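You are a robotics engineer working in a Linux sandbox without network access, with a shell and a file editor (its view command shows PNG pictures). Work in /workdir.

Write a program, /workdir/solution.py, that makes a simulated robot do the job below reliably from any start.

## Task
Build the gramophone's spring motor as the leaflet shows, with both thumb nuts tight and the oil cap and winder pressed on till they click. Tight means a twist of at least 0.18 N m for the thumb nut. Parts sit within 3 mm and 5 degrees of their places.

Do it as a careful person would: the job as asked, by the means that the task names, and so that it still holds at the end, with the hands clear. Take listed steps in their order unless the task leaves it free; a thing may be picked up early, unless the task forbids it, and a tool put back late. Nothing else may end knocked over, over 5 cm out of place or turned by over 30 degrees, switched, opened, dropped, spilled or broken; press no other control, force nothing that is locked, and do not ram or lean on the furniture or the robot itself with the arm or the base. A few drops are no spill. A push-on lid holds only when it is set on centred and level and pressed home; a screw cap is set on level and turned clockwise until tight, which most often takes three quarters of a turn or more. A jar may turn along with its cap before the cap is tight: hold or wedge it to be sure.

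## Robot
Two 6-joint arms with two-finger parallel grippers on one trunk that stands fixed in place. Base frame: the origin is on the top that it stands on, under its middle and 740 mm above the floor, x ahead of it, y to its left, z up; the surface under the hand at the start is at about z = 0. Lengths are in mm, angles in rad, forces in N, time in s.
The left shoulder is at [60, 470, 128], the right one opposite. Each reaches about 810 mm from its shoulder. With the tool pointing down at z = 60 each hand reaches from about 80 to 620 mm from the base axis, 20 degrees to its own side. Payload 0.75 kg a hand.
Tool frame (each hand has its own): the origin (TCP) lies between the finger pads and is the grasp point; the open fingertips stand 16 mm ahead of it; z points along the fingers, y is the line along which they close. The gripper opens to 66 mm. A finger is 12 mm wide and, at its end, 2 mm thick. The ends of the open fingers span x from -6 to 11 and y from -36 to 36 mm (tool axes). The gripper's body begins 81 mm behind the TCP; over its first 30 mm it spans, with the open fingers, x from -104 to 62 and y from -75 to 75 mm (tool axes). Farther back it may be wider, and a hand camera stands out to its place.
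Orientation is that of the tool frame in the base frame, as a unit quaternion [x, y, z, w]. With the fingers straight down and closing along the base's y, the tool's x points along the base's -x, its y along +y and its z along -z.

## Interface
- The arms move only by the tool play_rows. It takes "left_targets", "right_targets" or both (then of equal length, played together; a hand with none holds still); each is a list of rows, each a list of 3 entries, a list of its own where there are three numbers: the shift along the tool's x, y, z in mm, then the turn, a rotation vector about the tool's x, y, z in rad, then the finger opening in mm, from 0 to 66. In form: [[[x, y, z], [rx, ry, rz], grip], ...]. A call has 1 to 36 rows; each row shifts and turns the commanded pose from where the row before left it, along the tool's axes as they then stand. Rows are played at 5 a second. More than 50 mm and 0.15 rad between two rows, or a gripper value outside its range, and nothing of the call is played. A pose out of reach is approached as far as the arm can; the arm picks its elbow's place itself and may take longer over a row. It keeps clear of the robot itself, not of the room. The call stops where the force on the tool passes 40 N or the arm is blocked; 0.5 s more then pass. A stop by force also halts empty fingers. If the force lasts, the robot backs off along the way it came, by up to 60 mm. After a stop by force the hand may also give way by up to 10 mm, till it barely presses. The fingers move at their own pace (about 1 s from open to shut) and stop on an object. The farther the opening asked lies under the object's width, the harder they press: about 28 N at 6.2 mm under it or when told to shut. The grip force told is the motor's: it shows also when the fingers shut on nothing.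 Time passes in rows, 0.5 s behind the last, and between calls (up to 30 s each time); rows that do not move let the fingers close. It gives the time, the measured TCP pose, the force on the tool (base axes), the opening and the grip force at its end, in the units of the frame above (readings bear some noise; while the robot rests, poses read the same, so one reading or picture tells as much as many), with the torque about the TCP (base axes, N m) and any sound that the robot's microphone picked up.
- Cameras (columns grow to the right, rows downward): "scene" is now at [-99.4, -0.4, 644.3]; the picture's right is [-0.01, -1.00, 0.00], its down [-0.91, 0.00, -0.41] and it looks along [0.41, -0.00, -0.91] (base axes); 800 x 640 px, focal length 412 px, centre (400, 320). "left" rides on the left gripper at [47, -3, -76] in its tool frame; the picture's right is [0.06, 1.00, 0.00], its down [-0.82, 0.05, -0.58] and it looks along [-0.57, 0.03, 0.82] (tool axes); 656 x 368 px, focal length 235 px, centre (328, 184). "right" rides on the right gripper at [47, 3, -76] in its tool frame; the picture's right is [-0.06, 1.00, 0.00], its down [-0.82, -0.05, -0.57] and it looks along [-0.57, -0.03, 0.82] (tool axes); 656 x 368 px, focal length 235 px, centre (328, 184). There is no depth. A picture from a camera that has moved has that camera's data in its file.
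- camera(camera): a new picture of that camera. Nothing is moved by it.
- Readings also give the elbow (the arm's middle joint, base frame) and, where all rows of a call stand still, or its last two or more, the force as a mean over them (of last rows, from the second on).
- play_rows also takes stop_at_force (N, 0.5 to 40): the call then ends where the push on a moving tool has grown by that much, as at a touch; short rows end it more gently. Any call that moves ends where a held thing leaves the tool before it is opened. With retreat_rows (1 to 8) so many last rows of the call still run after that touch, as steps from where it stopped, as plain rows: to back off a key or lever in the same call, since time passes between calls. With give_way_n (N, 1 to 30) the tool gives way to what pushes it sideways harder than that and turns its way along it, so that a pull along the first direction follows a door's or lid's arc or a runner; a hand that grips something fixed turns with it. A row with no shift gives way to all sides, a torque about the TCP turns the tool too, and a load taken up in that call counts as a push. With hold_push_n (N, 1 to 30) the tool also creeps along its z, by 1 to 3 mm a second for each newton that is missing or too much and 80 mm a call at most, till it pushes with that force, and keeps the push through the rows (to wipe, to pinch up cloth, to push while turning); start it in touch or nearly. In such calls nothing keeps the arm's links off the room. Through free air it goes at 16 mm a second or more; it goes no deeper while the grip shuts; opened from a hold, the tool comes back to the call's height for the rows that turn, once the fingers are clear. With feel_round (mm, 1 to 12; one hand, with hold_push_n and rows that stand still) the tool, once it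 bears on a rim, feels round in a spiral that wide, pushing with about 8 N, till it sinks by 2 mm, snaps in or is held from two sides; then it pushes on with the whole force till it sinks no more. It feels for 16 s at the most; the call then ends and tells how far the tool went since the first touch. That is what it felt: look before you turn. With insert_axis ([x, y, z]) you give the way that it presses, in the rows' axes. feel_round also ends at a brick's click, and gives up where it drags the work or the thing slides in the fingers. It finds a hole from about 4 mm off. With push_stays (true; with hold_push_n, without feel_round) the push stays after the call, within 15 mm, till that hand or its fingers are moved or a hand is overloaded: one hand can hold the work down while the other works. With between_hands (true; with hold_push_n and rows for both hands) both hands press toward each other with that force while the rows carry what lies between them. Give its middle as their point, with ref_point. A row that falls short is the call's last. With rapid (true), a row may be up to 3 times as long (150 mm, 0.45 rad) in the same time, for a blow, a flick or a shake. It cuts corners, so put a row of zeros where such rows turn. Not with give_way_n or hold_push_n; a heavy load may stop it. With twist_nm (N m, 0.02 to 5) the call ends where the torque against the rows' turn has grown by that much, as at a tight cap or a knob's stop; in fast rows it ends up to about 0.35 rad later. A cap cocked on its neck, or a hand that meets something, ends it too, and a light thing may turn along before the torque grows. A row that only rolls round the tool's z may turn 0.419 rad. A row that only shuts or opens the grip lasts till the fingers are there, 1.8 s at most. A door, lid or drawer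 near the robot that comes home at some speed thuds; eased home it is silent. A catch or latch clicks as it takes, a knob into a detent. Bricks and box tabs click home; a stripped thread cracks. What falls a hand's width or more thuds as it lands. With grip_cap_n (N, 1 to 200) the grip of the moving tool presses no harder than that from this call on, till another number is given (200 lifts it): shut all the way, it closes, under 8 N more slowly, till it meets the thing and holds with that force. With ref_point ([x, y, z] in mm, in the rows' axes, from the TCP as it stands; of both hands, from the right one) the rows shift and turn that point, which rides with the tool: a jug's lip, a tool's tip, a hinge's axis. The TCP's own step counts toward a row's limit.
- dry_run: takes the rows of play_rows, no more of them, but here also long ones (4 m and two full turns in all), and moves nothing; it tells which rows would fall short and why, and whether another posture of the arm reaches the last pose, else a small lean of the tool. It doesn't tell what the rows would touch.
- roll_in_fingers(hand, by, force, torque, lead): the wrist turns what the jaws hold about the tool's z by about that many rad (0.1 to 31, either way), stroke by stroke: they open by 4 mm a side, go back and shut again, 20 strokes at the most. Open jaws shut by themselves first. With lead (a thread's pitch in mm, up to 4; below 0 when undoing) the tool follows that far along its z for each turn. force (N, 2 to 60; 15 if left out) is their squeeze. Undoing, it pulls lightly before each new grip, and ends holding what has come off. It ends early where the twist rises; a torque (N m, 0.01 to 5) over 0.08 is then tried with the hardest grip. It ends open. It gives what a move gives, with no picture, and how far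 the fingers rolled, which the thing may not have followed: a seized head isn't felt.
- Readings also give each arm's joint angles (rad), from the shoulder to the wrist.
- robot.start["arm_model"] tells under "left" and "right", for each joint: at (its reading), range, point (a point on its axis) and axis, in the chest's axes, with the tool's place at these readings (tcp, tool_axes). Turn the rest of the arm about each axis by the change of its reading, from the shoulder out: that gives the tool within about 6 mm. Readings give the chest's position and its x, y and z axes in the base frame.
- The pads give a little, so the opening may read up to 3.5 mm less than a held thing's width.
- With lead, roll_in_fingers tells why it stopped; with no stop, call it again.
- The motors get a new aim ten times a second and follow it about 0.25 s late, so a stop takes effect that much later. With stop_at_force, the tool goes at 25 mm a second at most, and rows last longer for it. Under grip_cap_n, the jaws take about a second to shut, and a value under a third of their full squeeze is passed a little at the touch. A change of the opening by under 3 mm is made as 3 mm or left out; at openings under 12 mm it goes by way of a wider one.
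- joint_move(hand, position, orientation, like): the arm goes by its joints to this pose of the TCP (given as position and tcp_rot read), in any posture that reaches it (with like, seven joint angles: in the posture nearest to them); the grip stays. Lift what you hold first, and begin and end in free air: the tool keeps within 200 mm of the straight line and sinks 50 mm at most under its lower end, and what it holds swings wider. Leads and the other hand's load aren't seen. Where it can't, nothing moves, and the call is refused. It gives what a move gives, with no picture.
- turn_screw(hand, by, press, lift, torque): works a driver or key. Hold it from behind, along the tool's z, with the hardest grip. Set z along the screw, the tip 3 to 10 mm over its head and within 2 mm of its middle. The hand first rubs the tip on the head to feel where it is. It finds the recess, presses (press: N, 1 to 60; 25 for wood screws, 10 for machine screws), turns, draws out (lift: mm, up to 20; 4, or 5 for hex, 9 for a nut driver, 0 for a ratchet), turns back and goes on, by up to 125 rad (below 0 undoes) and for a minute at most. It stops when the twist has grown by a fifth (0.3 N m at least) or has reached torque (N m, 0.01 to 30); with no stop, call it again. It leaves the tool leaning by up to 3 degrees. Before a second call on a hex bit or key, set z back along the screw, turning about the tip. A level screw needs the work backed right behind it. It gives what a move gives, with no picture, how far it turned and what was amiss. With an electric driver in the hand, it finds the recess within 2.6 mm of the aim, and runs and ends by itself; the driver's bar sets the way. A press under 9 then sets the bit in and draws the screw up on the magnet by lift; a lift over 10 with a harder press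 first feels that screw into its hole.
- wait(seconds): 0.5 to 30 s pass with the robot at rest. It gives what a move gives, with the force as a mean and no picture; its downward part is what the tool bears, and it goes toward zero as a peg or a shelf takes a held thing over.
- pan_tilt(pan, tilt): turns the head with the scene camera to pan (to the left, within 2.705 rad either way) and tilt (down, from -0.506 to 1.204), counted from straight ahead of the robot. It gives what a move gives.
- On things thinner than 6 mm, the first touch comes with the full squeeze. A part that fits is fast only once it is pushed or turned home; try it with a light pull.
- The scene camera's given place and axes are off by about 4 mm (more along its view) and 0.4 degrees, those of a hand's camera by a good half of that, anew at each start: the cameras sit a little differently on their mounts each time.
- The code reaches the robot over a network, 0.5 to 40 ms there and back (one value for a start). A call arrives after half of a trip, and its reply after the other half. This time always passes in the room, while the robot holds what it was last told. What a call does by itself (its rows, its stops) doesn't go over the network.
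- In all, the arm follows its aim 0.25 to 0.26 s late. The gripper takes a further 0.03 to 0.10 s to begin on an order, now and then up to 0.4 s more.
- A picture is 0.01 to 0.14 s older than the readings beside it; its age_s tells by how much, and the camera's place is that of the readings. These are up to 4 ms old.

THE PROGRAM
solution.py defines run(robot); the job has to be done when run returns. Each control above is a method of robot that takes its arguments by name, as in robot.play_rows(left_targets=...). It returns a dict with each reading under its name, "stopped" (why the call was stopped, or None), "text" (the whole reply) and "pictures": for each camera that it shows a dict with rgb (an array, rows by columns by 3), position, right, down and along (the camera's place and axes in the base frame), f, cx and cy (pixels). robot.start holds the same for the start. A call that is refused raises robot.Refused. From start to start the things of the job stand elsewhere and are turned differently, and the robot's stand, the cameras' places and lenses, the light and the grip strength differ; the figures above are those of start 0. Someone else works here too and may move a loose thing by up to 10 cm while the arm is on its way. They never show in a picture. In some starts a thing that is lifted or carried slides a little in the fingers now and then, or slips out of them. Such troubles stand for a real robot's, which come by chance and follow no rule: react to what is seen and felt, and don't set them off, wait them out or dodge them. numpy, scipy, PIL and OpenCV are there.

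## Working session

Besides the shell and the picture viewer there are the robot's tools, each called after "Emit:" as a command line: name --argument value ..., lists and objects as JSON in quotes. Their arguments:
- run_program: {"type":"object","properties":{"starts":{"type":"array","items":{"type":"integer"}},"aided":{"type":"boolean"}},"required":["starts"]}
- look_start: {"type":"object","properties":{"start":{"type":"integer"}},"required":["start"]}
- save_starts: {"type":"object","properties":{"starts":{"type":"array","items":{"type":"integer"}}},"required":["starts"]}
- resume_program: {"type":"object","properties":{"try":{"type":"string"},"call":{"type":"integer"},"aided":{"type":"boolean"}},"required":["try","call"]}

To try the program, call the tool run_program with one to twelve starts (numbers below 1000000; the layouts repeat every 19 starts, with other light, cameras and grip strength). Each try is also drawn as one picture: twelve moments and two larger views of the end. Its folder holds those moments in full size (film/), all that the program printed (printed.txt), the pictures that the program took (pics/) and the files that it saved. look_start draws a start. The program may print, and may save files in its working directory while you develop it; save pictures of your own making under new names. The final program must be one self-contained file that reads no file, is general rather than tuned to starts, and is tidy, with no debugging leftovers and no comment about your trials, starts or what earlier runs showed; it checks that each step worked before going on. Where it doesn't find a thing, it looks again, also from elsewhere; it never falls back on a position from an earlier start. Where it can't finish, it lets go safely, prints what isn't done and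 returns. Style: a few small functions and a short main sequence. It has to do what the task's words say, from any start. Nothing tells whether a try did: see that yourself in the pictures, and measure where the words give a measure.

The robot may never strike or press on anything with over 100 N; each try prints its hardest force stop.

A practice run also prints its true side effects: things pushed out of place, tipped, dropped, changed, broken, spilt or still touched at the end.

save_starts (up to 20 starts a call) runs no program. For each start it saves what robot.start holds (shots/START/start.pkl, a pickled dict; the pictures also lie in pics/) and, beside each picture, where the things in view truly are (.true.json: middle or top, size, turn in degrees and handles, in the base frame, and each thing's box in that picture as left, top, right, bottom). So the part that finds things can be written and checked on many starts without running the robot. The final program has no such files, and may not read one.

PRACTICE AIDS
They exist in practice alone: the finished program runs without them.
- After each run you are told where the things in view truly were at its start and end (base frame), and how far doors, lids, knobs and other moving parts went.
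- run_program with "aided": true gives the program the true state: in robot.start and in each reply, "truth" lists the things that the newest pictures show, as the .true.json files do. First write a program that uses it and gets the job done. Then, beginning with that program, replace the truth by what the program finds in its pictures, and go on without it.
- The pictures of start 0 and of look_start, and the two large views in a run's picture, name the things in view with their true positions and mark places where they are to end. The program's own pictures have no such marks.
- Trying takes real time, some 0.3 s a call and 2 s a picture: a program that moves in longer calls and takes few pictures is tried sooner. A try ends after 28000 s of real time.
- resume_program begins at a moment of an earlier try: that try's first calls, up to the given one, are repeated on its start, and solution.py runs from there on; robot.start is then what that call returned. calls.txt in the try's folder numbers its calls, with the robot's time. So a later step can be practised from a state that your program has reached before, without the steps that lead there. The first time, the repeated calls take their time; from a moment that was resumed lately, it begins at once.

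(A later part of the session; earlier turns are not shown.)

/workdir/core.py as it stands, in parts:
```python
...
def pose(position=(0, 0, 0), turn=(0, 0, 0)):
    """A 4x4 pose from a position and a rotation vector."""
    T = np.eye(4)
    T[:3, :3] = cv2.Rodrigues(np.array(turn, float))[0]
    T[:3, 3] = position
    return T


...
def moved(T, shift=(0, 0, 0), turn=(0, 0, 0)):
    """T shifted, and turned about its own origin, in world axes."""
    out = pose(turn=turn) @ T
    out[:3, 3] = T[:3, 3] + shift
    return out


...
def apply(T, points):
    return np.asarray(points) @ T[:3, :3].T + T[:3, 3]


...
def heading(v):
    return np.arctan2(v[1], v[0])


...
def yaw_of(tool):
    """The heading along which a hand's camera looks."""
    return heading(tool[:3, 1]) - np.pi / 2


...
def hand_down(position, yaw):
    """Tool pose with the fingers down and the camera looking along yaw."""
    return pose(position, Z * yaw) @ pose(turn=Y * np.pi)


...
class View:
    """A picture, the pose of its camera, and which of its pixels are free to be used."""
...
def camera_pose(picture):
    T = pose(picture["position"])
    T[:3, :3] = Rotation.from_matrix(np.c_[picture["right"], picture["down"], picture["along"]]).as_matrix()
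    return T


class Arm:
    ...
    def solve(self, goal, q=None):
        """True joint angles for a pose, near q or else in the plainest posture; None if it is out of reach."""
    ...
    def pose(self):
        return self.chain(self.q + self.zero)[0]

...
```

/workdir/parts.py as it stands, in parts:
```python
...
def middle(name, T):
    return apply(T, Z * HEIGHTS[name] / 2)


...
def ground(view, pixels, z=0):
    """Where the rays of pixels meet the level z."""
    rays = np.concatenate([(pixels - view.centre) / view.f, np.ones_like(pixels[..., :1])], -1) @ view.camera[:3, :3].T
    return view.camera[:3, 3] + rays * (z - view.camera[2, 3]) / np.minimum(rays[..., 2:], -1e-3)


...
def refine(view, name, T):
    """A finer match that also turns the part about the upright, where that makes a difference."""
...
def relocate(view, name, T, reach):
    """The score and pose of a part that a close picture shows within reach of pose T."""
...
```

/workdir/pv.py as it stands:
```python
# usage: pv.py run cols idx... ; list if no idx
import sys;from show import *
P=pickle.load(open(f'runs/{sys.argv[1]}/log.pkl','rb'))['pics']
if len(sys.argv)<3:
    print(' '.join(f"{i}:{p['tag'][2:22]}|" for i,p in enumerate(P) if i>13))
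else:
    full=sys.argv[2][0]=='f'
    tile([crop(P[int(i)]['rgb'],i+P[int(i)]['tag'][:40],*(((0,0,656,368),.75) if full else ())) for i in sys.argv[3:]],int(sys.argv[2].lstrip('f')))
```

```bash
cd /workdir; sed -n '/===== thumb nut 0/,$p' runs/020_start12/log.txt | grep -v '^   #' | sed -e 's/  */ /g' | cut -c1-170 | head -150
```

```text
===== thumb nut 0 549
survey 34 [] []
reach thumb nut left [314.2 158.1 -0. ] yaw -45.0 lean 0.0 room 4
inspect thumb nut [-1.8 -0.8 0. 0. 0. 0. ] ['thumb n-0:0.88', 'winder0:0.32', 'turntab-0:0.29', 'oil cap0:0.27']
sight 0.87 [0.2 0. 0. ]
 push 3 [314. 156.1 16.1] [0.5 0.6 8.8] 
table at 0.32
sight 0.86 [-0.2 0.2 0. ]
closed 25.0 33.3 26 [ 1.3 -0.3 18.4]
in hand 0.62 [-0.3 -0.1 -0. 0. 0. -0. ] ([0.0, -2.0, -1.0], 0)
bed 0.95 [ 0.2 -0.4 0.2] -0.03
near [-0. -0. 93.8 0. -0.1 0.2] F [ 0.7 -0.7 -0.1] 25.0
sunk [ 0.1 0.4 84.2 1.5 0.4 0.2] F [-3.2 4.9 8.1] 25.0
gripped [ 0.2 0.2 88. ] q5 2.8 F [ 2.3 -5.5 1.2] [0.19, 0.07, 0.05] 25.1 10.2 None 658.8
rolled [ 0.3 0. 87.6] q5 -2.8 F [ 2.2 -7.3 0.6] [0.18, 0.08, 0.04] 25.1 9.5 None 662.1
gripped [ 0.3 0.3 87.8] q5 2.79 F [ 0.7 -2.8 -0.6] [0.09, 0.06, 0.04] 25.8 9.4 None 670.1
rolled [-0. 0. 87.7] q5 -2.8 F [ 1.8 -3.3 -0.6] [0.06, -0.03, -0.01] 25.7 9.9 None 674.3
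gripped [ 0.2 -0.6 82.9] q5 2.79 F [-1.4 3.2 1.3] [-0.02, 0.05, 0.02] 25.4 10.0 None 680.9
rolled [ 0.8 -0.6 82.5] q5 -2.81 F [-0.6 0.6 -0.6] [-0.06, -0.11, 0.02] 25.0 9.7 None 686.6
gripped [ 0.2 0. 85.8] q5 2.79 F [ 2.6 -4.2 -0.6] [0.06, 0.0, 0.01] 25.6 9.9 None 693.0
rolled [ 0.2 -0.1 85.5] q5 -2.8 F [ 1.2 -3.2 0.2] [0.07, 0.14, 0.04] 25.6 9.3 None 696.7
gripped [ 0.1 0.8 86.1] q5 2.8 F [ 0.6 -0.9 -1.2] [-0.03, 0.01, 0.02] 25.7 9.8 None 702.8
rolled [-0.2 0.4 86. ] q5 -2.79 F [ 1.5 -1.3 -1.3] [-0.1, -0.03, 0.07] 25.7 9.7 None 706.9
gripped [ 0.3 0.4 86.9] q5 2.8 F [ 2.1 -4.2 0.5] [0.12, 0.1, -0.01] 25.0 9.9 None 712.9
rolled [ 0. 0.3 86.6] q5 -2.79 F [ 2. -4. -0.4] [0.09, 0.14, 0.03] 25.0 9.8 None 717.0
gripped [ 0. -0.5 86.7] q5 2.78 F [ 2.5 -4.4 -0.7] [0.1, 0.02, -0.03] 25.7 9.7 None 724.0
rolled [-0.1 -0.3 86.4] q5 -1.47 F [ 1.3 -3.4 0.5] [0.07, -0.01, -0.04] 25.4 9.7 None 728.8
[([200.0, 140.0, 84.0], 0), ([296.0, -63.0, 7.0], 0)]
gripped [ 0.1 -0.1 86.5] q5 2.8 F [ 0.5 -1.8 0. ] [0.0, -0.05, 0.04] 24.5 33.0 None 734.3
slow [ 0.1 -0. 86.6] q5 2.74 F [ 1.1 -2.3 -0.9] [0.02, 0.08, 0.14] 24.5 33.3 None 735.0
slow [ 0.1 0.2 86.5] q5 2.67 F [ 1.4 -4.1 1.5] [0.13, 0.14, 0.12] 24.5 33.4 None 735.8
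slow [ 0.1 0.2 86.5] q5 2.59 F [-0.4 -2.8 0. ] [0.14, 0.15, 0.22] 24.5 33.4 None 736.5
slow [ 0.1 0.1 86.5] q5 2.51 F [-0.4 -1.3 0.7] [0.09, 0.05, 0.26] 24.5 33.4 None 737.2
slow [-0. 0.1 86.5] q5 2.43 F [-1.1 -1.9 0. ] [0.04, -0.05, 0.34] 24.5 32.8 None 738.0
[([200.0, 140.0, 84.0], 0), ([296.0, -63.0, 7.0], 0)]
mounted thumb nut 0.79 [ 0.4 -0.6] [([200.0, 140.0, 84.0], 0)]
===== thumb nut 5 630
survey 30 [('turntable hub', [127.0, -161.0, 9.0], 0, 214), ('oil cap', [182.0, -140.0, 9.0], 0, 67)] [('oil cap', array([ 183., -141.]))]
reach thumb nut right [297. -61.3 -0. ] yaw 30.0 lean 0.0 room 4
inspect thumb nut [-0.5 -0.1 0. 0. 0. 0. ] ['thumb n-0:0.86', 'winder0:0.31', 'winder~14:0.29', 'turntab-0:0.26']
sight 0.86 [0.3 0.1 0. ]
 push 3 [298.5 -60.3 16.9] [0.8 0.3 4.7] 
table at 1.15
sight 0.8 [-0.5 -0.3 0. ]
closed 24.6 32.6 26 [ 1.7 0.7 19.2]
in hand 0.48 [ 1.5 0.1 -0. -0. -0. -0. ] ([-1.0, -1.0, -3.0], 0)
bed 0.96 [0.1 0.1 0.5] 0.07
settle gave up [ 0.3 -0.7 0.3]
near [ 0.6 -0.3 93.8 0.1 0.1 0.1] F [1.6 3.6 0.5] 24.6
sunk [-0. 0.3 85.9 -0.6 0.3 0.1] F [-1. -2.8 7.6] 24.6
 push 4 [200.2 -36.1 104.7] [-1.9 9.3 5. ] 
felt [ 0.2 0.6 85.4 -0.8 1. 2. ] F [ 0.5 -0.4 -1.9] 24.7
gripped [ 0.3 -0.5 88.1] q5 -2.79 F [-0.8 -3.6 0.1] [0.16, -0.02, 0.0] 25.7 9.9 None 805.6
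rolled [ 0.3 0.1 87.7] q5 2.8 F [ 0.9 -0.5 0.3] [-0.06, 0.03, 0.04] 25.7 10.0 None 810.6
gripped [-0.9 -1.3 85.5] q5 -2.79 F [ 1.8 5.2 -0.5] [-0.12, 0.02, 0.0] 25.6 10.2 None 817.1
rolled [ 0.3 -1.4 86.2] q5 2.8 F [0.8 1.6 0.2] [0.04, -0.17, 0.08] 25.1 9.8 None 821.3
gripped [ 0.5 -0. 86.4] q5 -2.79 F [0.5 4.3 4.9] [-0.16, 0.02, 0.02] 25.7 9.4 None 827.7
rolled [ 0.3 0.1 86. ] q5 2.8 F [-0.8 0.4 0.6] [-0.12, -0.06, 0.03] 25.7 9.6 None 831.0
gripped [-0.2 -0.5 83.9] q5 -2.79 F [-0.9 -3.8 -0.2] [0.1, -0.01, 0.05] 25.7 9.5 None 844.3
rolled [ 0.3 -0.2 83.3] q5 2.8 F [ 0.7 0.3 -0.2] [-0.13, -0.1, 0.03] 25.1 9.5 None 849.2
gripped [ 0. -0.2 83. ] q5 -2.79 F [-1.2 2.3 0.3] [0.03, 0.02, 0.0] 25.6 9.4 None 856.4
rolled [ 0.1 -0.1 83. ] q5 2.81 F [0.4 3.9 0.8] [0.11, 0.07, 0.03] 25.6 9.7 None 861.8
gripped [-0.1 -0.2 83.1] q5 -2.79 F [0.1 2.9 0.4] [-0.22, 0.0, 0.02] 25.7 10.1 None 868.9
rolled [ 0.1 -0.3 82.5] q5 2.8 F [0.3 1.8 1.9] [-0.19, -0.01, 0.06] 25.7 9.8 None 875.2
gripped [-0.1 -0.2 83.2] q5 -2.79 F [-0.2 1.4 -0.3] [-0.15, 0.03, -0.01] 25.0 9.8 None 883.1
rolled [-0.4 1. 82.6] q5 2.52 F [-0.9 -0.6 -0.9] [0.15, 0.07, -0.01] 25.0 9.9 None 887.9
[([200.0, 140.0, 84.0], 0), ([200.0, -40.0, 84.0], 0)]
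gripped [ 0.7 0.3 83. ] q5 -2.79 F [ 1.3 3. -0.3] [-0.09, 0.15, 0.0] 24.6 32.5 None 895.9
slow [ 0.8 0.3 83. ] q5 -2.74 F [ 0.3 2.2 -0.6] [0.01, 0.03, 0.26] 24.5 32.7 None 896.7
slow [ 0.9 0.3 83. ] q5 -2.66 F [2. 1.9 1.2] [-0.06, 0.09, 0.21] 24.5 32.9 None 897.4
slow [ 0.6 0.2 83. ] q5 -2.59 F [1.3 0.1 0.4] [-0.05, 0.01, 0.29] 24.5 33.4 None 898.3
slow [ 0.7 0.1 83. ] q5 -2.52 F [-0.1 -2.9 0.1] [0.05, -0.03, 0.34] 24.5 32.9 None 899.0
slow [ 0.5 0.1 83.1] q5 -2.44 F [-0.5 -3.4 0.2] [0.07, 0.03, 0.42] 24.6 32.8 None 899.8
slow [ 0.7 0.1 83.1] q5 -2.37 F [2.4 2.5 0.9] [-0.17, -0.08, 0.47] 24.7 32.7 None 900.5
slow [ 1. 0.2 83.1] q5 -2.29 F [1.1 0.4 0.3] [-0.06, 0.05, 0.43] 24.7 33.8 None 901.3
slow [ 1.8 0.6 83.4] q5 -2.21 F [ 2.2 -1.2 -0.1] [-0.1, -0.03, 0.41] 25.0 32.9 None 902.0
slow [ 3.2 0.6 83.2] q5 -2.09 F [1.7 0.1 0.5] [-0.08, -0.11, 0.14] 24.8 33.0 None 902.8
slow [ 4.2 0.2 83.2] q5 -2.02 F [2.3 0.1 0.5] [0.08, -0.07, 0.17] 24.4 32.9 None 903.5
slow [ 5.3 -0.1 83.3] q5 -1.95 F [2.9 0.7 0.2] [-0.07, -0.03, 0.27] 24.2 33.6 None 904.2
slow [ 6.2 -0.3 83.3] q5 -1.87 F [ 2.4 -1.6 0.1] [0.16, -0.09, 0.22] 24.1 32.8 None 905.0
slow [ 7.5 -0.7 83.1] q5 -1.78 F [3.4 1.4 3.9] [-0.06, -0.03, 0.13] 23.4 32.4 None 905.7
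slow [ 8.7 -2.2 83.1] q5 -1.68 F [ 2.8 -1.2 1.5] [0.05, 0.01, 0.0] 22.2 33.1 None 906.5
slow [ 9.5 -3. 83.4] q5 -1.61 F [ 3.7 -1.8 -0.6] [0.12, -0.04, 0.03] 21.4 32.8 None 907.2
slow [10. -3.7 83.1] q5 -1.54 F [ 3. -3. 0.] [0.12, -0.07, 0.19] 21.0 33.0 None 908.0
slow [17.5 -6.6 82. ] q5 -1.44 F [7.3 0.7 1.8] [-0.12, 0.08, -0.03] 0.0 25.3 None 910.3
slow [17.7 -6.5 82.1] q5 -1.37 F [ 6.5 -2.3 1.7] [0.04, 0.05, 0.0] 0.0 25.7 None 911.0
slow [17.9 -7.2 82.1] q5 -1.29 F [ 6.6 -0.2 2.5] [0.15, 0.02, 0.07] 0.0 25.4 None 911.8
slow [18. -7.9 82.2] q5 -1.22 F [ 4.9 -2.6 1.6] [0.1, 0.04, 0.07] 0.0 25.5 None 912.5
slow [18.1 -8.5 82.2] q5 -1.14 F [ 4.9 -7.7 -0.6] [0.2, 0.01, 0.02] 0.0 25.1 None 913.2
slow [18. -8.9 82.2] q5 -1.06 F [ 4.5 -4.4 2.8] [0.0, 0.0, 0.1] 0.0 26.0 None 914.0
slow [18.1 -9.1 82.2] q5 -0.98 F [ 5. -5.9 3.9] [0.12, -0.03, 0.07] 0.0 25.0 None 914.7
slow [18.1 -9.7 82.2] q5 -0.9 F [ 4.2 -6.6 1.2] [0.17, -0.04, 0.08] 0.0 25.2 None 915.5
slow [ 17.9 -10.1 82.3] q5 -0.82 F [ 3.7 -9.8 1.6] [0.15, -0.01, 0.1] 0.0 25.7 None 916.2
slow [ 17.9 -10.5 82.4] q5 -0.73 F [ 3.4 -11.8 0.9] [0.14, -0.05, 0.07] 0.0 25.6 None 917.0
slow [ 17.7 -10.6 82.4] q5 -0.66 F [ 3.7 -6.8 4.6] [-0.18, -0.03, 0.13] 0.0 25.5 None 917.7
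slow [ 17.8 -10.6 82.6] q5 -0.58 F [ 1.8 -10.4 2.7] [0.08, -0.05, 0.12] 0.0 25.2 None 918.6
slow [ 17.6 -10.6 82.6] q5 -0.5 F [ 3.3 -9.5 3.3] [0.01, -0.06, 0.1] 0.0 25.7 None 919.3
slow [ 17.6 -10.6 82.7] q5 -0.41 F [ 3.5 -9.5 3.1] [-0.18, -0.09, 0.07] 0.0 25.6 None 920.1
[([200.0, 140.0, 84.0], 0), ([199.0, -40.0, 84.0], 0)]
mounted thumb nut 0.55 [-2.9 -0.5] [([198.0, -40.0, 84.0], 0)]
===== winder 1 765
survey 27 [('turntable hub', [127.0, -161.0, 9.0], 0, 214), ('oil cap', [182.0, -140.0, 9.0], 0, 67)] [('oil cap', array([ 183., -141.]))]
reach winder right [ 39.3 -257.8 14.1] yaw 34.9 lean 0.81 room 4
inspect winder [-0.1 1.8 0. -0. 0. -1.4] ['winder~14:0.93', 'winder0:0.35', 'oil cap0:0.27', 'turntab-0:0.14']
sight 0.92 [ 0.2 0.1 -1.4]
sight 0.9 [ 0.1 -0. -0. ]
closed 18.1 33.1 18 [10.8 0.4 9.8]
reach winder left [230.4 109.4 217.7] yaw -36.39 lean 0.0 room 4
sight 0.82 [-0.8 0.2 0. ]
sight 0.87 [ 0.3 -0.3 0. ]
sight 0.81 [ 0.6 -0. 0. ]
closed 17.9 33.4 4 [ 3.1 -0.5 39.2]
SETBACK the fingers didn't get the winder
sync refused it found no way there; nothing moved
set aside winder [306.2 -16.3 14.1]
 down [305.8 -15.7 15.2] [-1.2 0. 15.8]
survey 29 [('turntable hub', [127.0, -161.0, 9.0], 0, 214), ('oil cap', [182.0, -140.0, 9.0], 0, 67)] [('oil cap', array([ 183., -141.]))]
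reach winder right [306.4 -15.8 14.1] yaw 62.41 lean 0.81 room 4
inspect winder [-1.1 -0.1 0. -0. -0. -0.6] ['winder~14:0.94', 'winder0:0.34', 'oil cap-0:0.32', 'turntab-0:0.17']
sight 0.92 [ 0.2 0. -0. ]
sight 0.87 [ 0.6 0.3 -0. ]
closed 18.1 33.2 18 [11.1 -0.7 8.9]
reach winder left [230. 109.1 216.2] yaw -36.4 lean 0.0 room 4
sight 0.78 [-2.2 -0.5 -0. ]
sight 0.85 [ 0.3 -0.1 -0. ]
sight 0.85 [-0.2 0. -0. ]
closed 4.1 32.9 4 [ 4. 0.3 38.8]
in hand 0.48 [ 0.2 -0.1 -0. 0. -0. -0. ] ([-0.0, -2.0, -1.0], 1)
bed 0.99 [-0.6 -0.5 0.4] -0.66
near [-0.5 0.1 87.6 -0. 0.2 -0.3] F [ 0.8 -3.1 -0.6] 4.0
sunk [ 0.6 0.5 76.3 1.2 0.4 -0.4] F [-0.8 -0.1 1.7] 4.0
lowered [ 0.5 -0.3 71.7 -0.7 -0.2 0.1] F [ 2.2 -4.1 5.7] 4.0
 push 14 [199.4 92.9 110.2] [-1.1 4.8 17.7] 
HEARD snap
 push 22 [199.5 92.6 109.3] [-2.9 8.8 25.1] 
mounted winder 0.84 [0.3 0. ] [([199.0, 95.0, 89.0], 0)]
===== turntable hub 3 884
survey 25 [('turntable hub', [127.0, -161.0, 9.0], 0, 214), ('oil cap', [182.0, -140.0, 9.0], 0, 67)] [('oil cap', array([ 183., -141.]))]
NO ROOM turntable hub [ 261.6 -322.9 12. ] 0.19
peer [ 261.6 -322.9 0. ] [('turntable hub', array([ 126., -159., -0.]), np.float64(0.61))] [[127.0, -161.0, 9.0]]
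survey 25 [] []
reach turntable hub right [ 126.2 -159.3 -0. ] yaw 75.0 lean 0.0 room 4
inspect turntable hub [ 1.2 -1.7 0. 0. 0. 0. ] ['turntab-0:0.50', 'oil cap0:0.40']
sight 0.49 [0.2 0.4 0. ]
 push 3 [ 128.3 -157.3 16.1] [-1.3 -1.1 13.5] 
table at 0.28
sight 0.44 [-0. 0. 0.]
closed 28.4 32.9 30 [ 3.7 0. 17.8]
in hand 0.43 [-0. 0.2 0. -0. 0. 0. ] ([0.0, -1.0, -1.0], 1)
bed 0.99 [-1.3 -0.5 0.8] -0.6
```

```bash
cd /workdir; sed -n '/===== winder/,/===== turn/p' runs/020_start12/log.txt | sed -e 's/  */ /g' | cut -c1-100 | tr '\n' '|' | cut -c1-2200; echo; sed -n '/===== turn/,$p' runs/020_start12/log.txt | grep -v '^   #' | sed -e 's/  */ /g' | cut -c1-170 | tail -n +15; cat show.py; ls runs/020_start12/pics | tail -50 | tr '\n' ' '
```

```text
===== winder 1 765|survey 27 [('turntable hub', [127.0, -161.0, 9.0], 0, 214), ('oil cap', [182.0, -140.0, 9.0], 0, 67)|reach winder right [ 39.3 -257.8 14.1] yaw 34.9 lean 0.81 room 4| #14|inspect winder [-0.1 1.8 0. -0. 0. -1.4] ['winder~14:0.93', 'winder0:0.35', 'oil cap0:0.27', 'turnta| #15|sight 0.92 [ 0.2 0.1 -1.4]| #16|sight 0.9 [ 0.1 -0. -0. ]|closed 18.1 33.1 18 [10.8 0.4 9.8]|reach winder left [230.4 109.4 217.7] yaw -36.39 lean 0.0 room 4| #17|sight 0.82 [-0.8 0.2 0. ]| #18|sight 0.87 [ 0.3 -0.3 0. ]| #19|sight 0.81 [ 0.6 -0. 0. ]|closed 17.9 33.4 4 [ 3.1 -0.5 39.2]|SETBACK the fingers didn't get the winder|sync refused it found no way there; nothing moved|set aside winder [306.2 -16.3 14.1]| down [305.8 -15.7 15.2] [-1.2 0. 15.8]|survey 29 [('turntable hub', [127.0, -161.0, 9.0], 0, 214), ('oil cap', [182.0, -140.0, 9.0], 0, 67)|reach winder right [306.4 -15.8 14.1] yaw 62.41 lean 0.81 room 4| #20|inspect winder [-1.1 -0.1 0. -0. -0. -0.6] ['winder~14:0.94', 'winder0:0.34', 'oil cap-0:0.32', 'tur| #21|sight 0.92 [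 0.2 0. -0. ]| #22|sight 0.87 [ 0.6 0.3 -0. ]|closed 18.1 33.2 18 [11.1 -0.7 8.9]|reach winder left [230. 109.1 216.2] yaw -36.4 lean 0.0 room 4| #23|sight 0.78 [-2.2 -0.5 -0. ]| #24|sight 0.85 [ 0.3 -0.1 -0. ]| #25|sight 0.85 [-0.2 0. -0. ]|closed 4.1 32.9 4 [ 4. 0.3 38.8]| #26|in hand 0.48 [ 0.2 -0.1 -0. 0. -0. -0. ] ([-0.0, -2.0, -1.0], 1)|bed 0.99 [-0.6 -0.5 0.4] -0.66|near [-0.5 0.1 87.6 -0. 0.2 -0.3] F [ 0.8 -3.1 -0.6] 4.0|sunk [ 0.6 0.5 76.3 1.2 0.4 -0.4] F [-0.8 -0.1 1.7] 4.0|lowered [ 0.5 -0.3 71.7 -0.7 -0.2 0.1] F [ 2.2 -4.1 5.7] 4.0| push 14 [199.4 92.9 110.2] [-1.1 4.8 17.7] |HEARD snap| push 22 [199.5 92.6 109.3] [-2.9 8.8 25.1] | #27|mounted winder 0.84 [0.3 0. ] [([199.0, 95.0, 89.0], 0)]|===== turntable hub 3 884|

settle gave up [-0.1 0.3 2.1]
near [-0.3 -2.5 97.1 -0.5 0.1 -0.5] F [-1.3 -2.2 -1.8] 28.4
sunk [-0.6 -1.5 95.9 -0.4 0.3 -0.7] F [-1.6 -5.3 7.9] 28.4
 push 4 [198.9 31.1 87.3] [1.1 2.4 1.4] it sank and bears again, or is held from two sides; the com
felt [ 0.3 -0.3 69.6 -0.6 0.3 -0.7] F [1.3 4.6 2.3] 28.4
lowered [ 0.3 -0.3 69.5 0.4 -0.1 -0.1] F [3. 9.4 2. ] 28.4
mounted turntable hub 0.48 [ 0.1 -0. ] [([198.0, 27.0, 77.0], 0)]
===== oil cap 4 943
survey 19 [] []
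reach oil cap right [ 182.9 -141.7 0. ] yaw 75.0 lean 0.0 room 4
inspect oil cap [-0.7 2.1 0. 0. 0. 0. ] ['oil cap0:0.62']
sight 0.6 [-0.1 0.1 0. ]
sight 0.49 [0.6 0.1 0. ]
closed 14.9 32.8 16 [ 3.7 -1.3 22. ]
in hand 0.29 [ 4.2 0.4 0. 0. 0. -0. ] ([-1.0, -1.0, 1.0], 0)
bed 1.0 [-1.4 -0.6 0.8] -0.59
near [ 0.4 -0.1 82.5 -0. -0.2 -0.1] F [0.3 1.7 0.5] 14.9
sunk [ 0. -0.1 70.8 -0.9 0.5 -0.2] F [0.2 0.8 3.1] 14.9
lowered [ 0.2 0.4 69.9 0.5 -0.3 0. ] F [1.8 8.3 3.3] 14.9
HEARD snap
 push 14 [198.6 1.1 90.9] [-0.9 -2.7 15.7] 
mounted oil cap 0.84 [-0.1 0.5] [([198.0, -3.0, 78.0], 0)]
import pickle,sys,cv2,numpy as np
def tile(ims,cols,out='w/m.png'):
    ims=list(ims)
    while len(ims)%cols: ims.append(ims[0]*0)
    cv2.imwrite(out,np.vstack([np.hstack(ims[i:i+cols]) for i in range(0,len(ims),cols)]))
def crop(rgb,tag='',box=(208,40,448,260),k=1.5):
    im=cv2.resize(np.ascontiguousarray(rgb[box[1]:box[3],box[0]:box[2],::-1]),None,fx=k,fy=k,interpolation=cv2.INTER_CUBIC)
    cv2.putText(im,tag,(3,12),0,.45,(0,255,255),1);return im
if __name__=='__main__':
    P=pickle.load(open(sys.argv[1]+'/log.pkl','rb'))['pics']
    tile([crop(p['rgb'],p['tag']) for p in P if any(p['tag'].endswith(t) for t in sys.argv[3:])],int(sys.argv[2]))
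818_right.json 818_right.png 823_scene.json 823_scene.png 828_right.json 828_right.png 830_right.json 830_right.png 834_right.json 834_right.png 846_left.json 846_left.png 848_left.json 848_left.png 851_left.json 851_left.png 880_scene.json 880_scene.png 885_right.json 885_right.png 887_right.json 887_right.png 889_right.json 889_right.png 901_left.json 901_left.png 903_left.json 903_left.png 905_left.json 905_left.png 917_left.json 917_left.png 939_left.json 939_left.png 944_scene.json 944_scene.png 949_right.json 949_right.png 954_scene.json 954_scene.png 959_right.json 959_right.png 961_right.json 961_right.png 968_right.json 968_right.png 976_right.json 976_right.png 998_right.json 998_right.png 
```

```bash
cd /workdir; python3 pv.py 020_start12 3 16 17 19 22 23 25
```

```text
(no output)
```

View /workdir/w/m.png

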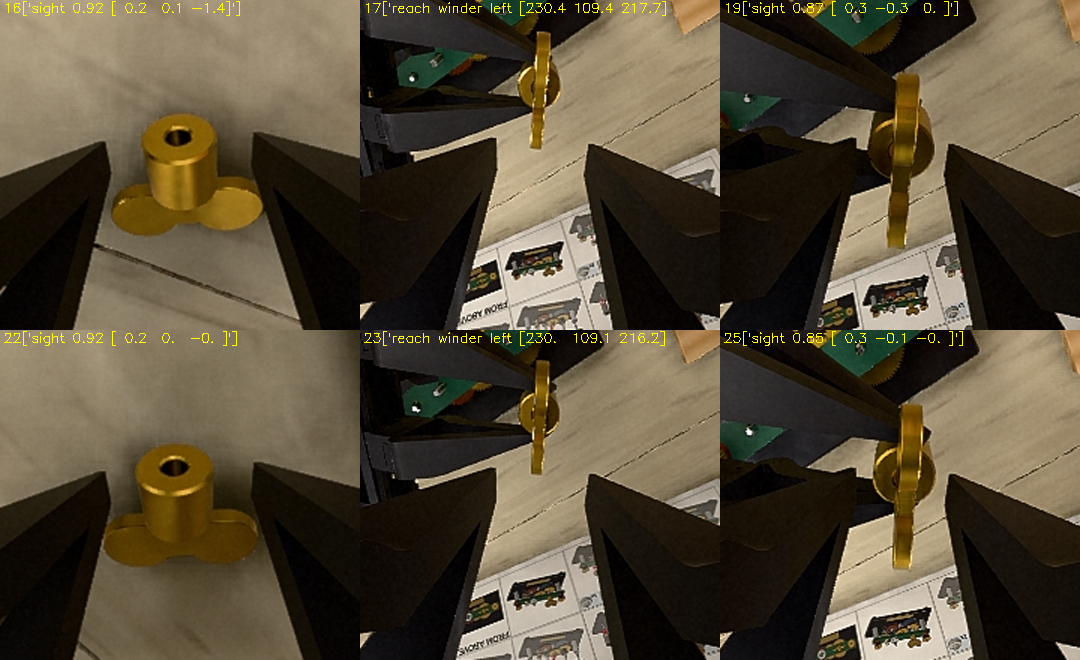

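```bash
cd /workdir; cat > c1.py <<'E'
from job import *
import pickle,sys,glob
np.set_printoptions(precision=1, suppress=True, linewidth=200)
def view_of(p):
    v=View(dict(rgb=p['rgb'],f=235.3,cx=328,cy=184),p['camera']);v.free=p['free'];return v
for run in sys.argv[1:]:
    P=pickle.load(open(f'runs/{run}/log.pkl','rb'))['pics']
    for i,p in enumerate(P):
        if p['tag'].startswith("['reach ") and p['tool'][2,3]>260 and ('winder' in p['tag'] or 'gover' in p['tag']):
            name='winder' if 'winder' in p['tag'] else 'governor'
            xyz=np.array([float(x) for x in p['tag'].split('[')[2].split(']')[0].split()])
            T=pose(xyz,Z*yaw_of(p['tool']))
            for j in range(i,i+3):
                v=view_of(P[j]); s,T0=relocate(v,name,T,10)
                out=[]
                for dz in range(-8,9,2):
                    c=middle(name,T0);ray=c-v.camera[:3,3]
                    out.append(refine(v,name,moved(T0,ray*dz/ray[2]))[0])
                tr=[t['centre'] for t in P[j]['truth'] or [] if t['name']==name]
                print(run,j,name,middle(name,T0),tr,np.round(np.array(out)*100))
E
python3 c1.py 020_start12 019_start3 018_start0 017_start0 2>&1 | tail -30
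```

```text
020_start12 17 winder [229.8 109.8 237.2] [[229.0, 109.0, 241.0]] [78. 80. 81. 82. 82. 83. 82. 81. 79.]
020_start12 18 winder [230.  109.4 237.2] [[229.0, 109.0, 242.0]] [81. 82. 83. 85. 87. 87. 87. 86. 84.]
020_start12 19 winder [230.7 109.2 237.2] [[229.0, 109.0, 243.0]] [68. 71. 74. 77. 81. 85. 87. 86. 82.]
020_start12 23 winder [227.9 108.7 235.7] [[228.0, 107.0, 235.0]] [79. 79. 79. 78. 77. 76. 73. 71. 70.]
020_start12 24 winder [228.2 108.6 235.7] [[228.0, 107.0, 235.0]] [83. 84. 85. 85. 85. 83. 80. 77. 74.]
020_start12 25 winder [228.1 108.8 235.7] [[228.0, 107.0, 235.0]] [80. 82. 85. 86. 85. 82. 78. 74. 69.]
019_start3 37 governor [ 230.8 -109.5  242.1] [[233.0, -105.0, 243.0]] [53. 54. 56. 57. 57. 57. 57. 56. 55.]
019_start3 38 governor [ 230.7 -109.1  242.1] [[233.0, -105.0, 244.0]] [53. 56. 58. 59. 60. 59. 58. 55. 51.]
019_start3 39 governor [ 230.8 -108.9  242.1] [[233.0, -105.0, 244.0]] [40. 45. 49. 53. 56. 58. 57. 54. 49.]
018_start0 3 winder [228.6 107.7 235.7] [[226.0, 111.0, 238.0]] [77. 78. 79. 79. 79. 78. 77. 76. 73.]
018_start0 4 winder [229.1 107.8 235.7] [[226.0, 112.0, 238.0]] [79. 80. 82. 83. 84. 83. 82. 79. 77.]
018_start0 5 winder [229.9 107.3 235.7] [[226.0, 112.0, 239.0]] [70. 73. 76. 79. 82. 84. 83. 79. 76.]
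```

```bash
cd /workdir; cat runs/01[6-9]*/log.txt runs/020*/log.txt | grep '^inspect' | python3 -c "
import sys,re,collections
d=collections.defaultdict(list)
for l in sys.stdin:
    name=l[8:].split(' [')[0]
    r=re.findall(r\"'([^']*)'\",l)
    if not r: continue
    top=r[0]; ok=top.startswith(name[:6])
    d[name].append(top.split(':')[1][1:]+('' if ok else '('+top.split(':')[0]+')')+('~' if '~' in top else ''))
for k,v in d.items(): print(k,' '.join(sorted(v)))
"; grep -h -B1 -A1 SETBACK runs/019_start13/log.txt | cut -c1-250 | head -12; grep -c . runs/019_start13/calls.txt; head -8 runs/019_start13/log.txt | cut -c1-200
```

```text
fibre wheel .65 .66 .71 .71 .71 .71 .75
spring barrel .64 .69 .73 .79 .79 .85 .94
ratchet .29(pillar~9)~ .29(pillar~9)~ .30(pillar~9)~ .33(pillar~9)~ .34(pillar~27)~ .34(pillar~9)~ .62 .64 .70 .74 .76 .78 .79
brass wheel .66~ .67 .74 .78 .79 .80
governor .49~ .69 .70 .74 .76 .81
pillar .54 .59 .60 .61 .62 .63 .63 .64 .64 .64 .64 .65 .66 .67 .68 .71
motor bridge .62 .69 .69 .70 .71 .71 .72 .73 .73 .73 .74 .75 .76 .76 .76 .78 .79 .79 .79 .79 .80 .80 .80 .80 .80
rubber cushion .87 .88 .88 .88 .89 .90 .91 .92 .92 .92 .93 .93 .94 .94 .95 .95 .96 .96 .96 .98
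thumb nut .85 .86 .86 .86 .88 .88 .88 .89 .90 .90 .91 .92 .93 .93 .93 .93 .94 .94 .95
winder .56~ .56~ .56~ .56~ .56~ .57~ .57~ .57~ .64~ .64~ .65~ .65~ .65~ .66~ .66~ .67~ .70~ .71~ .71~ .71~ .71~ .72~ .72~ .72~ .88~ .93~ .94~
turntable hub .50 .54
oil cap .62 .68
survey 34 [] [('pillar', array([ -78., -423.]))]
SETBACK stopped in row 8 (left hand): the arm was blocked; the commanded pose is now the measured one
survey 38 [] [('pillar', array([ -79., -422.]))]
SETBACK stopped in row 8 (left hand): the arm was blocked; the commanded pose is now the measured one
survey 38 [('brass wheel', [290.0, -170.0, 15.0], 61, 18)] []
SETBACK stopped in row 8 (left hand): the arm was blocked; the commanded pose is now the measured one
survey 35 [('brass wheel', [290.0, -170.0, 15.0], 61, 18)] [('pillar', array([ -81., -422.]))]
SETBACK stopped in row 8 (left hand): the arm was blocked (upper arm on something outside); the commanded pose is now the measured one
survey 34 [('brass wheel', [290.0, -170.0, 15.0], 61, 18)] [('pillar', array([ -77., -422.]))]
SETBACK stopped in row 8 (left hand): the arm was blocked (upper arm on something outside); the commanded pose is now the measured one
survey 36 [('brass wheel', [290.0, -170.0, 15.0], 61, 18)] []
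SETBACK stopped in row 8 (left hand): the arm was blocked (upper arm on something outside); the commanded pose is now the measured one
259
fingers 0.88 [-0.1  1.3  0.7]
fingers 1.0 [ 0.8  0.7 -1.5]
   #0
   #1
   #2
   #3
   #4
   #5
```

Emit:
look_start --start 13

```text
t: 0.0
left_position: [288.4, -0.0, 216.5]
left_tcp_rot: [0.002, 1.0, 0.008, -0.004]
left_contact_force: [0.5, -0.7, 1.9]
left_wrist_torque: [0.0, 0.01, -0.03]
left_opening: 66.0
left_finger_force: 0.0
left_joint angles: [1.119, 0.737, 0.0, 0.475, 0.002, 1.95, 1.114]
left_elbow: [167.1, 248.9, 310.1]
right_position: [350.0, -355.6, 307.5]
right_tcp_rot: [0.0, 1.0, -0.002, -0.005]
right_contact_force: [-0.2, 0.1, -0.1]
right_wrist_torque: [0.02, 0.01, -0.01]
right_opening: 66.0
right_finger_force: 0.1
right_joint angles: [0.375, -0.12, 0.0, 1.44, 0.0, 1.833, 0.374]
right_elbow: [81.9, -461.0, 433.1]
chest position: [0.0, -0.0, 128.0]
chest axes: [[1.0, 0.0004, 0.0], [-0.0004, 1.0, 0.0], [0.0, 0.0, 1.0]]
head pan, tilt: [-0.239, 1.042]
pictures: runs/021_start13/pics/000_scene.png, runs/021_start13/pics/000_right.png, runs/021_start13/pics/000_left.png
```

View /workdir/runs/021_start13/pics/000_scene.png

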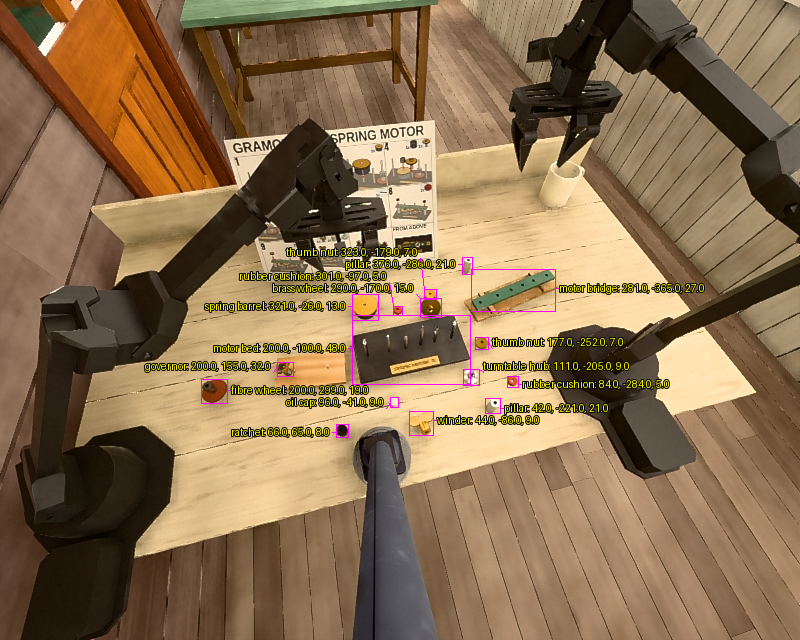

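```bash
cd /workdir; ls runs/019_start13/film; sed -n 8,40p runs/019_start13/log.txt | grep -v '^   #' | cut -c1-200; sed -n 100,135p runs/019_start13/calls.txt | tr '\n' '|'
```

```text
00_0s.png
01_21s.png
02_42s.png
03_66s.png
04_88s.png
05_110s.png
06_129s.png
07_157s.png
08_178s.png
09_216s.png
10_256s.png
11_296s.png
calib [np.int64(7), np.int64(7)] 1.57 [ 201.7 -100.1    0.     0.     0.    -0.4]
scene [ 7.4  7.8 -5.   0.   0.  -0. ]
===== fibre wheel 3 119
survey 34 [] [('pillar', array([ -78., -423.]))]
SETBACK stopped in row 8 (left hand): the arm was blocked; the commanded pose is now the measured one
survey 38 [] [('pillar', array([ -79., -422.]))]
SETBACK stopped in row 8 (left hand): the arm was blocked; the commanded pose is now the measured one
survey 38 [('brass wheel', [290.0, -170.0, 15.0], 61, 18)] []
SETBACK stopped in row 8 (left hand): the arm was blocked; the commanded pose is now the measured one
survey 35 [('brass wheel', [290.0, -170.0, 15.0], 61, 18)] [('pillar', array([ -81., -422.]))]
SETBACK stopped in row 8 (left hand): the arm was blocked (upper arm on something outside); the commanded pose is now the measured one
survey 34 [('brass wheel', [290.0, -170.0, 15.0], 61, 18)] [('pillar', array([ -77., -422.]))]
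SETBACK stopped in row 8 (left hand): the arm was blocked (upper arm on something outside); the commanded pose is now the measured one
survey 36 [('brass wheel', [290.0, -170.0, 15.0], 61, 18)] []
SETBACK stopped in row 8 (left hand): the arm was blocked (upper arm on something outside); the commanded pose is now the measured one
survey 36 [('brass wheel', [290.0, -170.0, 15.0], 61, 18)] []
SETBACK stopped in row 8 (left hand): the arm was blocked; the commanded pose is now the measured one
survey 38 [('brass wheel', [290.0, -170.0, 15.0], 61, 18)] []
SETBACK stopped in row 8 (left hand): the arm was blocked; the commanded pose is now the measured one
survey 34 [('brass wheel', [290.0, -170.0, 15.0], 61, 18)] []
SETBACK stopped in row 8 (left hand): the arm was blocked (upper arm on something outside); the commanded pose is now the measured one
survey 36 [('brass wheel', [290.0, -170.0, 15.0], 61, 18)] []
SETBACK stopped in row 8 (left hand): the arm was blocked; the commanded pose is now the measured one
Traceback (most recent call last):
100 83.5 s play_rows|101 84.2 s play_rows|102 84.3 s dry_run|103 86.2 s play_rows|104 86.9 s joint_move|105 87.8 s play_rows|106 87.8 s camera|107 88.7 s play_rows|108 89.8 s play_rows|109 89.9 s dry_run|110 91.6 s play_rows|111 92.3 s joint_move|112 93.2 s play_rows|113 93.2 s camera|114 94.3 s play_rows|115 95.2 s play_rows|116 95.2 s dry_run|117 99.1 s play_rows|118 99.8 s joint_move|119 100.6 s play_rows|120 101.3 s camera|121 110.0 s dry_run|122 112.0 s play_rows|123 112.7 s joint_move|124 113.4 s joint_move|125 114.1 s play_rows|126 114.8 s play_rows|127 114.9 s dry_run|128 116.6 s play_rows|129 117.3 s joint_move|130 118.0 s play_rows|131 118.7 s joint_move|132 119.4 s play_rows|133 120.2 s play_rows|134 120.2 s camera|135 129.0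 s dry_run|
```

```bash
cd /workdir; cat > c2.py <<'E'
from job import *
import pickle,sys,glob,json
np.set_printoptions(precision=2, suppress=True, linewidth=200)
class R: start=pickle.load(open('shots/13/start.pkl','rb'))
a=Arm(R,'left')
print(a.points, a.home)
def elbow(a,q):
    T=np.eye(4)
    for axis,point,angle in list(zip(a.axes,a.points,q-a.home))[:2]:
        turn=pose(turn=axis*angle);turn[:3,3]=point-turn[:3,:3]@point;T=T@turn
    return apply(T,a.points[2])
for p in [(270,440,190),(200,299,160),(200,299,110),(200,299,42),(93,254,160),(93,254,30),(198,428,160),(198,428,40),(155,329,160),(155,329,20),(132,352,160),(132,352,20)]:
    q=a.solve(hand_down(p,heading(p-a.shoulder)))
    print(p,q, None if q is None else elbow(a,q))
    for lean in (0.25,0.5,-0.25,-0.5):
        q=a.solve(hand_down(p,heading(p-a.shoulder))@pose(turn=-Y*lean)); print('    ',lean,None if q is None else (q[1].round(2),elbow(a,q).round()),end='')
    print()
pic=R.start['pictures']['scene'];v=View(pic,camera_pose(pic))
for px in [(93,208),(125,262),(60,300),(20,430),(135,555)]: print(px,ground(v,np.array(px,float)),ground(v,np.array(px,float),60))
E
python3 c2.py; python3 - <<'E'
import cv2,numpy as np,glob
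ims=[cv2.resize(cv2.imread(f'/workdir/shots/{i}/pics/000_scene.png'),(320,256),interpolation=cv2.INTER_AREA) for i in range(19)]
for i,m in enumerate(ims): cv2.putText(m,str(i),(3,20),0,.7,(0,255,255),2)
ims.append(ims[0]*0)
cv2.imwrite('/workdir/w/m.png',np.vstack([np.hstack(ims[i:i+5]) for i in range(0,20,5)]))
E
```

```text
[[ 60.  470.   80. ]
 [ 60.  470.  128. ]
 [167.3 249.2 310.4]
 [249.1  80.9 381. ]
 [290.   -3.3 416.3]
 [289.1  -1.6 311.6]] [1.12 0.74 0.47 0.   1.95 1.11]
(270, 440, 190) [ 0.14 -0.48  2.16  0.    1.47 -0.  ] [-25.25 482.18 421.46]
     0.25 (np.float64(-0.66), array([-75., 489., 402.]))     0.5 (np.float64(-0.84), array([-122.,  496.,  373.]))     -0.25 (np.float64(-0.31), array([ 26., 475., 432.]))     -0.5 (np.float64(-0.14), array([ 76., 468., 433.]))
(200, 299, 160) [ 0.88 -0.43  2.22  0.    1.35 -0.  ] [ 14.6  525.46 425.32]
     0.25 (np.float64(-0.61), array([-18., 565., 408.]))     0.5 (np.float64(-0.79), array([-48., 602., 381.]))     -0.25 (np.float64(-0.26), array([ 48., 484., 433.]))     -0.5 (np.float64(-0.09), array([ 81., 445., 432.]))
(200, 299, 110) [ 0.88 -0.37  2.35  0.    1.16 -0.  ] [ 25.65 511.95 428.99]
     0.25 (np.float64(-0.55), array([ -8., 553., 414.]))     0.5 (np.float64(-0.73), array([-38., 590., 391.]))     -0.25 (np.float64(-0.19), array([ 60., 470., 434.]))     -0.5 (np.float64(-0.02), array([ 94., 429., 429.]))
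(200, 299, 42) [ 0.88 -0.23  2.49  0.    0.88 -0.  ] [ 53.98 477.34 433.69]
     0.25 (np.float64(-0.39), array([ 23., 515., 428.]))     0.5 (np.float64(-0.52), array([ -2., 546., 418.]))     -0.25 (np.float64(-0.06), array([ 87., 437., 431.]))     -0.5 (np.float64(0.12), array([120., 397., 419.]))
(93, 254, 160) [ 1.42 -0.44  2.23  0.    1.35 -0.  ] [ 48.78 543.46 424.67]
     0.25 (np.float64(-0.62), array([ 41., 595., 407.]))     0.5 (np.float64(-0.8), array([ 34., 642., 380.]))     -0.25 (np.float64(-0.27), array([ 57., 491., 433.]))     -0.5 (np.float64(-0.1), array([ 65., 440., 432.]))
(93, 254, 30) [ 1.42 -0.2   2.52  0.    0.82 -0.  ] [ 59.8  471.29 433.83]
     0.25 (np.float64(-0.36), array([ 53., 518., 430.]))     0.5 (np.float64(-0.48), array([ 47., 554., 422.]))     -0.25 (np.float64(-0.03), array([ 68., 420., 430.]))     -0.5 (np.float64(0.14), array([ 75., 370., 417.]))
(198, 428, 160) [ 0.3  -0.72  2.4   0.    1.46 -0.  ] [-87.24 514.83 392.29]
     0.25 (np.float64(-0.93), array([-136.,  530.,  355.]))     0.5 (np.float64(-1.15), array([-179.,  543.,  304.]))     -0.25 (np.float64(-0.53), array([-35., 499., 417.]))     -0.5 (np.float64(-0.34), array([ 18., 483., 431.]))
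(198, 428, 40) [ 0.3  -0.52  2.73  0.    0.94 -0.  ] [-32.73 498.23 418.07]
     0.25 (np.float64(-0.76), array([-96., 517., 387.]))     0.5 (np.float64(-1.04), array([-158.,  536.,  332.]))     -0.25 (np.float64(-0.3), array([ 30., 479., 432.]))     -0.5 (np.float64(-0.09), array([ 91., 460., 432.]))
(155, 329, 160) [ 0.98 -0.62  2.35  0.    1.41 -0.  ] [-10.53 574.69 406.57]
     0.25 (np.float64(-0.82), array([-40., 618., 376.]))     0.5 (np.float64(-1.03), array([-66., 657., 334.]))     -0.25 (np.float64(-0.43), array([ 20., 530., 425.]))     -0.5 (np.float64(-0.25), array([ 50., 485., 433.]))
(155, 329, 20) [ 0.98 -0.34  2.69  0.    0.79 -0.  ] [ 35.89 505.78 430.78]
     0.25 (np.float64(-0.53), array([  4., 553., 417.]))     0.5 (np.float64(-0.71), array([-24., 594., 394.]))     -0.25 (np.float64(-0.15), array([ 69., 457., 433.]))     -0.5 (np.float64(0.05), array([101., 410., 425.]))
(132, 352, 160) [ 1.02 -0.75  2.41  0.    1.48 -0.  ] [-23.49 606.87 388.45]
     0.25 (np.float64(-0.96), array([-50., 650., 349.]))     0.5 (np.float64(-1.18), array([-73., 688., 297.]))     -0.25 (np.float64(-0.55), array([  5., 560., 415.]))     -0.5 (np.float64(-0.36), array([ 34., 513., 430.]))
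(132, 352, 20) [ 1.02 -0.47  2.78  0.    0.83 -0.  ] [ 16.82 540.78 422.38]
     0.25 (np.float64(-0.71), array([-18., 599., 394.]))     0.5 None     -0.25 (np.float64(-0.25), array([ 51., 484., 433.]))     -0.5 (np.float64(-0.04), array([ 85., 430., 430.]))
(93, 208) [840.52 656.59   0.  ] [754.35 594.59  60.  ]
(125, 262) [606.01 533.62   0.  ] [541.46 482.96  60.  ]
(60, 300) [517.95 663.32   0.  ] [461.51 600.7   60.  ]
(20, 430) [209.32 657.38   0.  ] [181.33 595.3   60.  ]
(135, 555) [-51.26 412.84   0.  ] [-55.23 373.31  60.  ]
```

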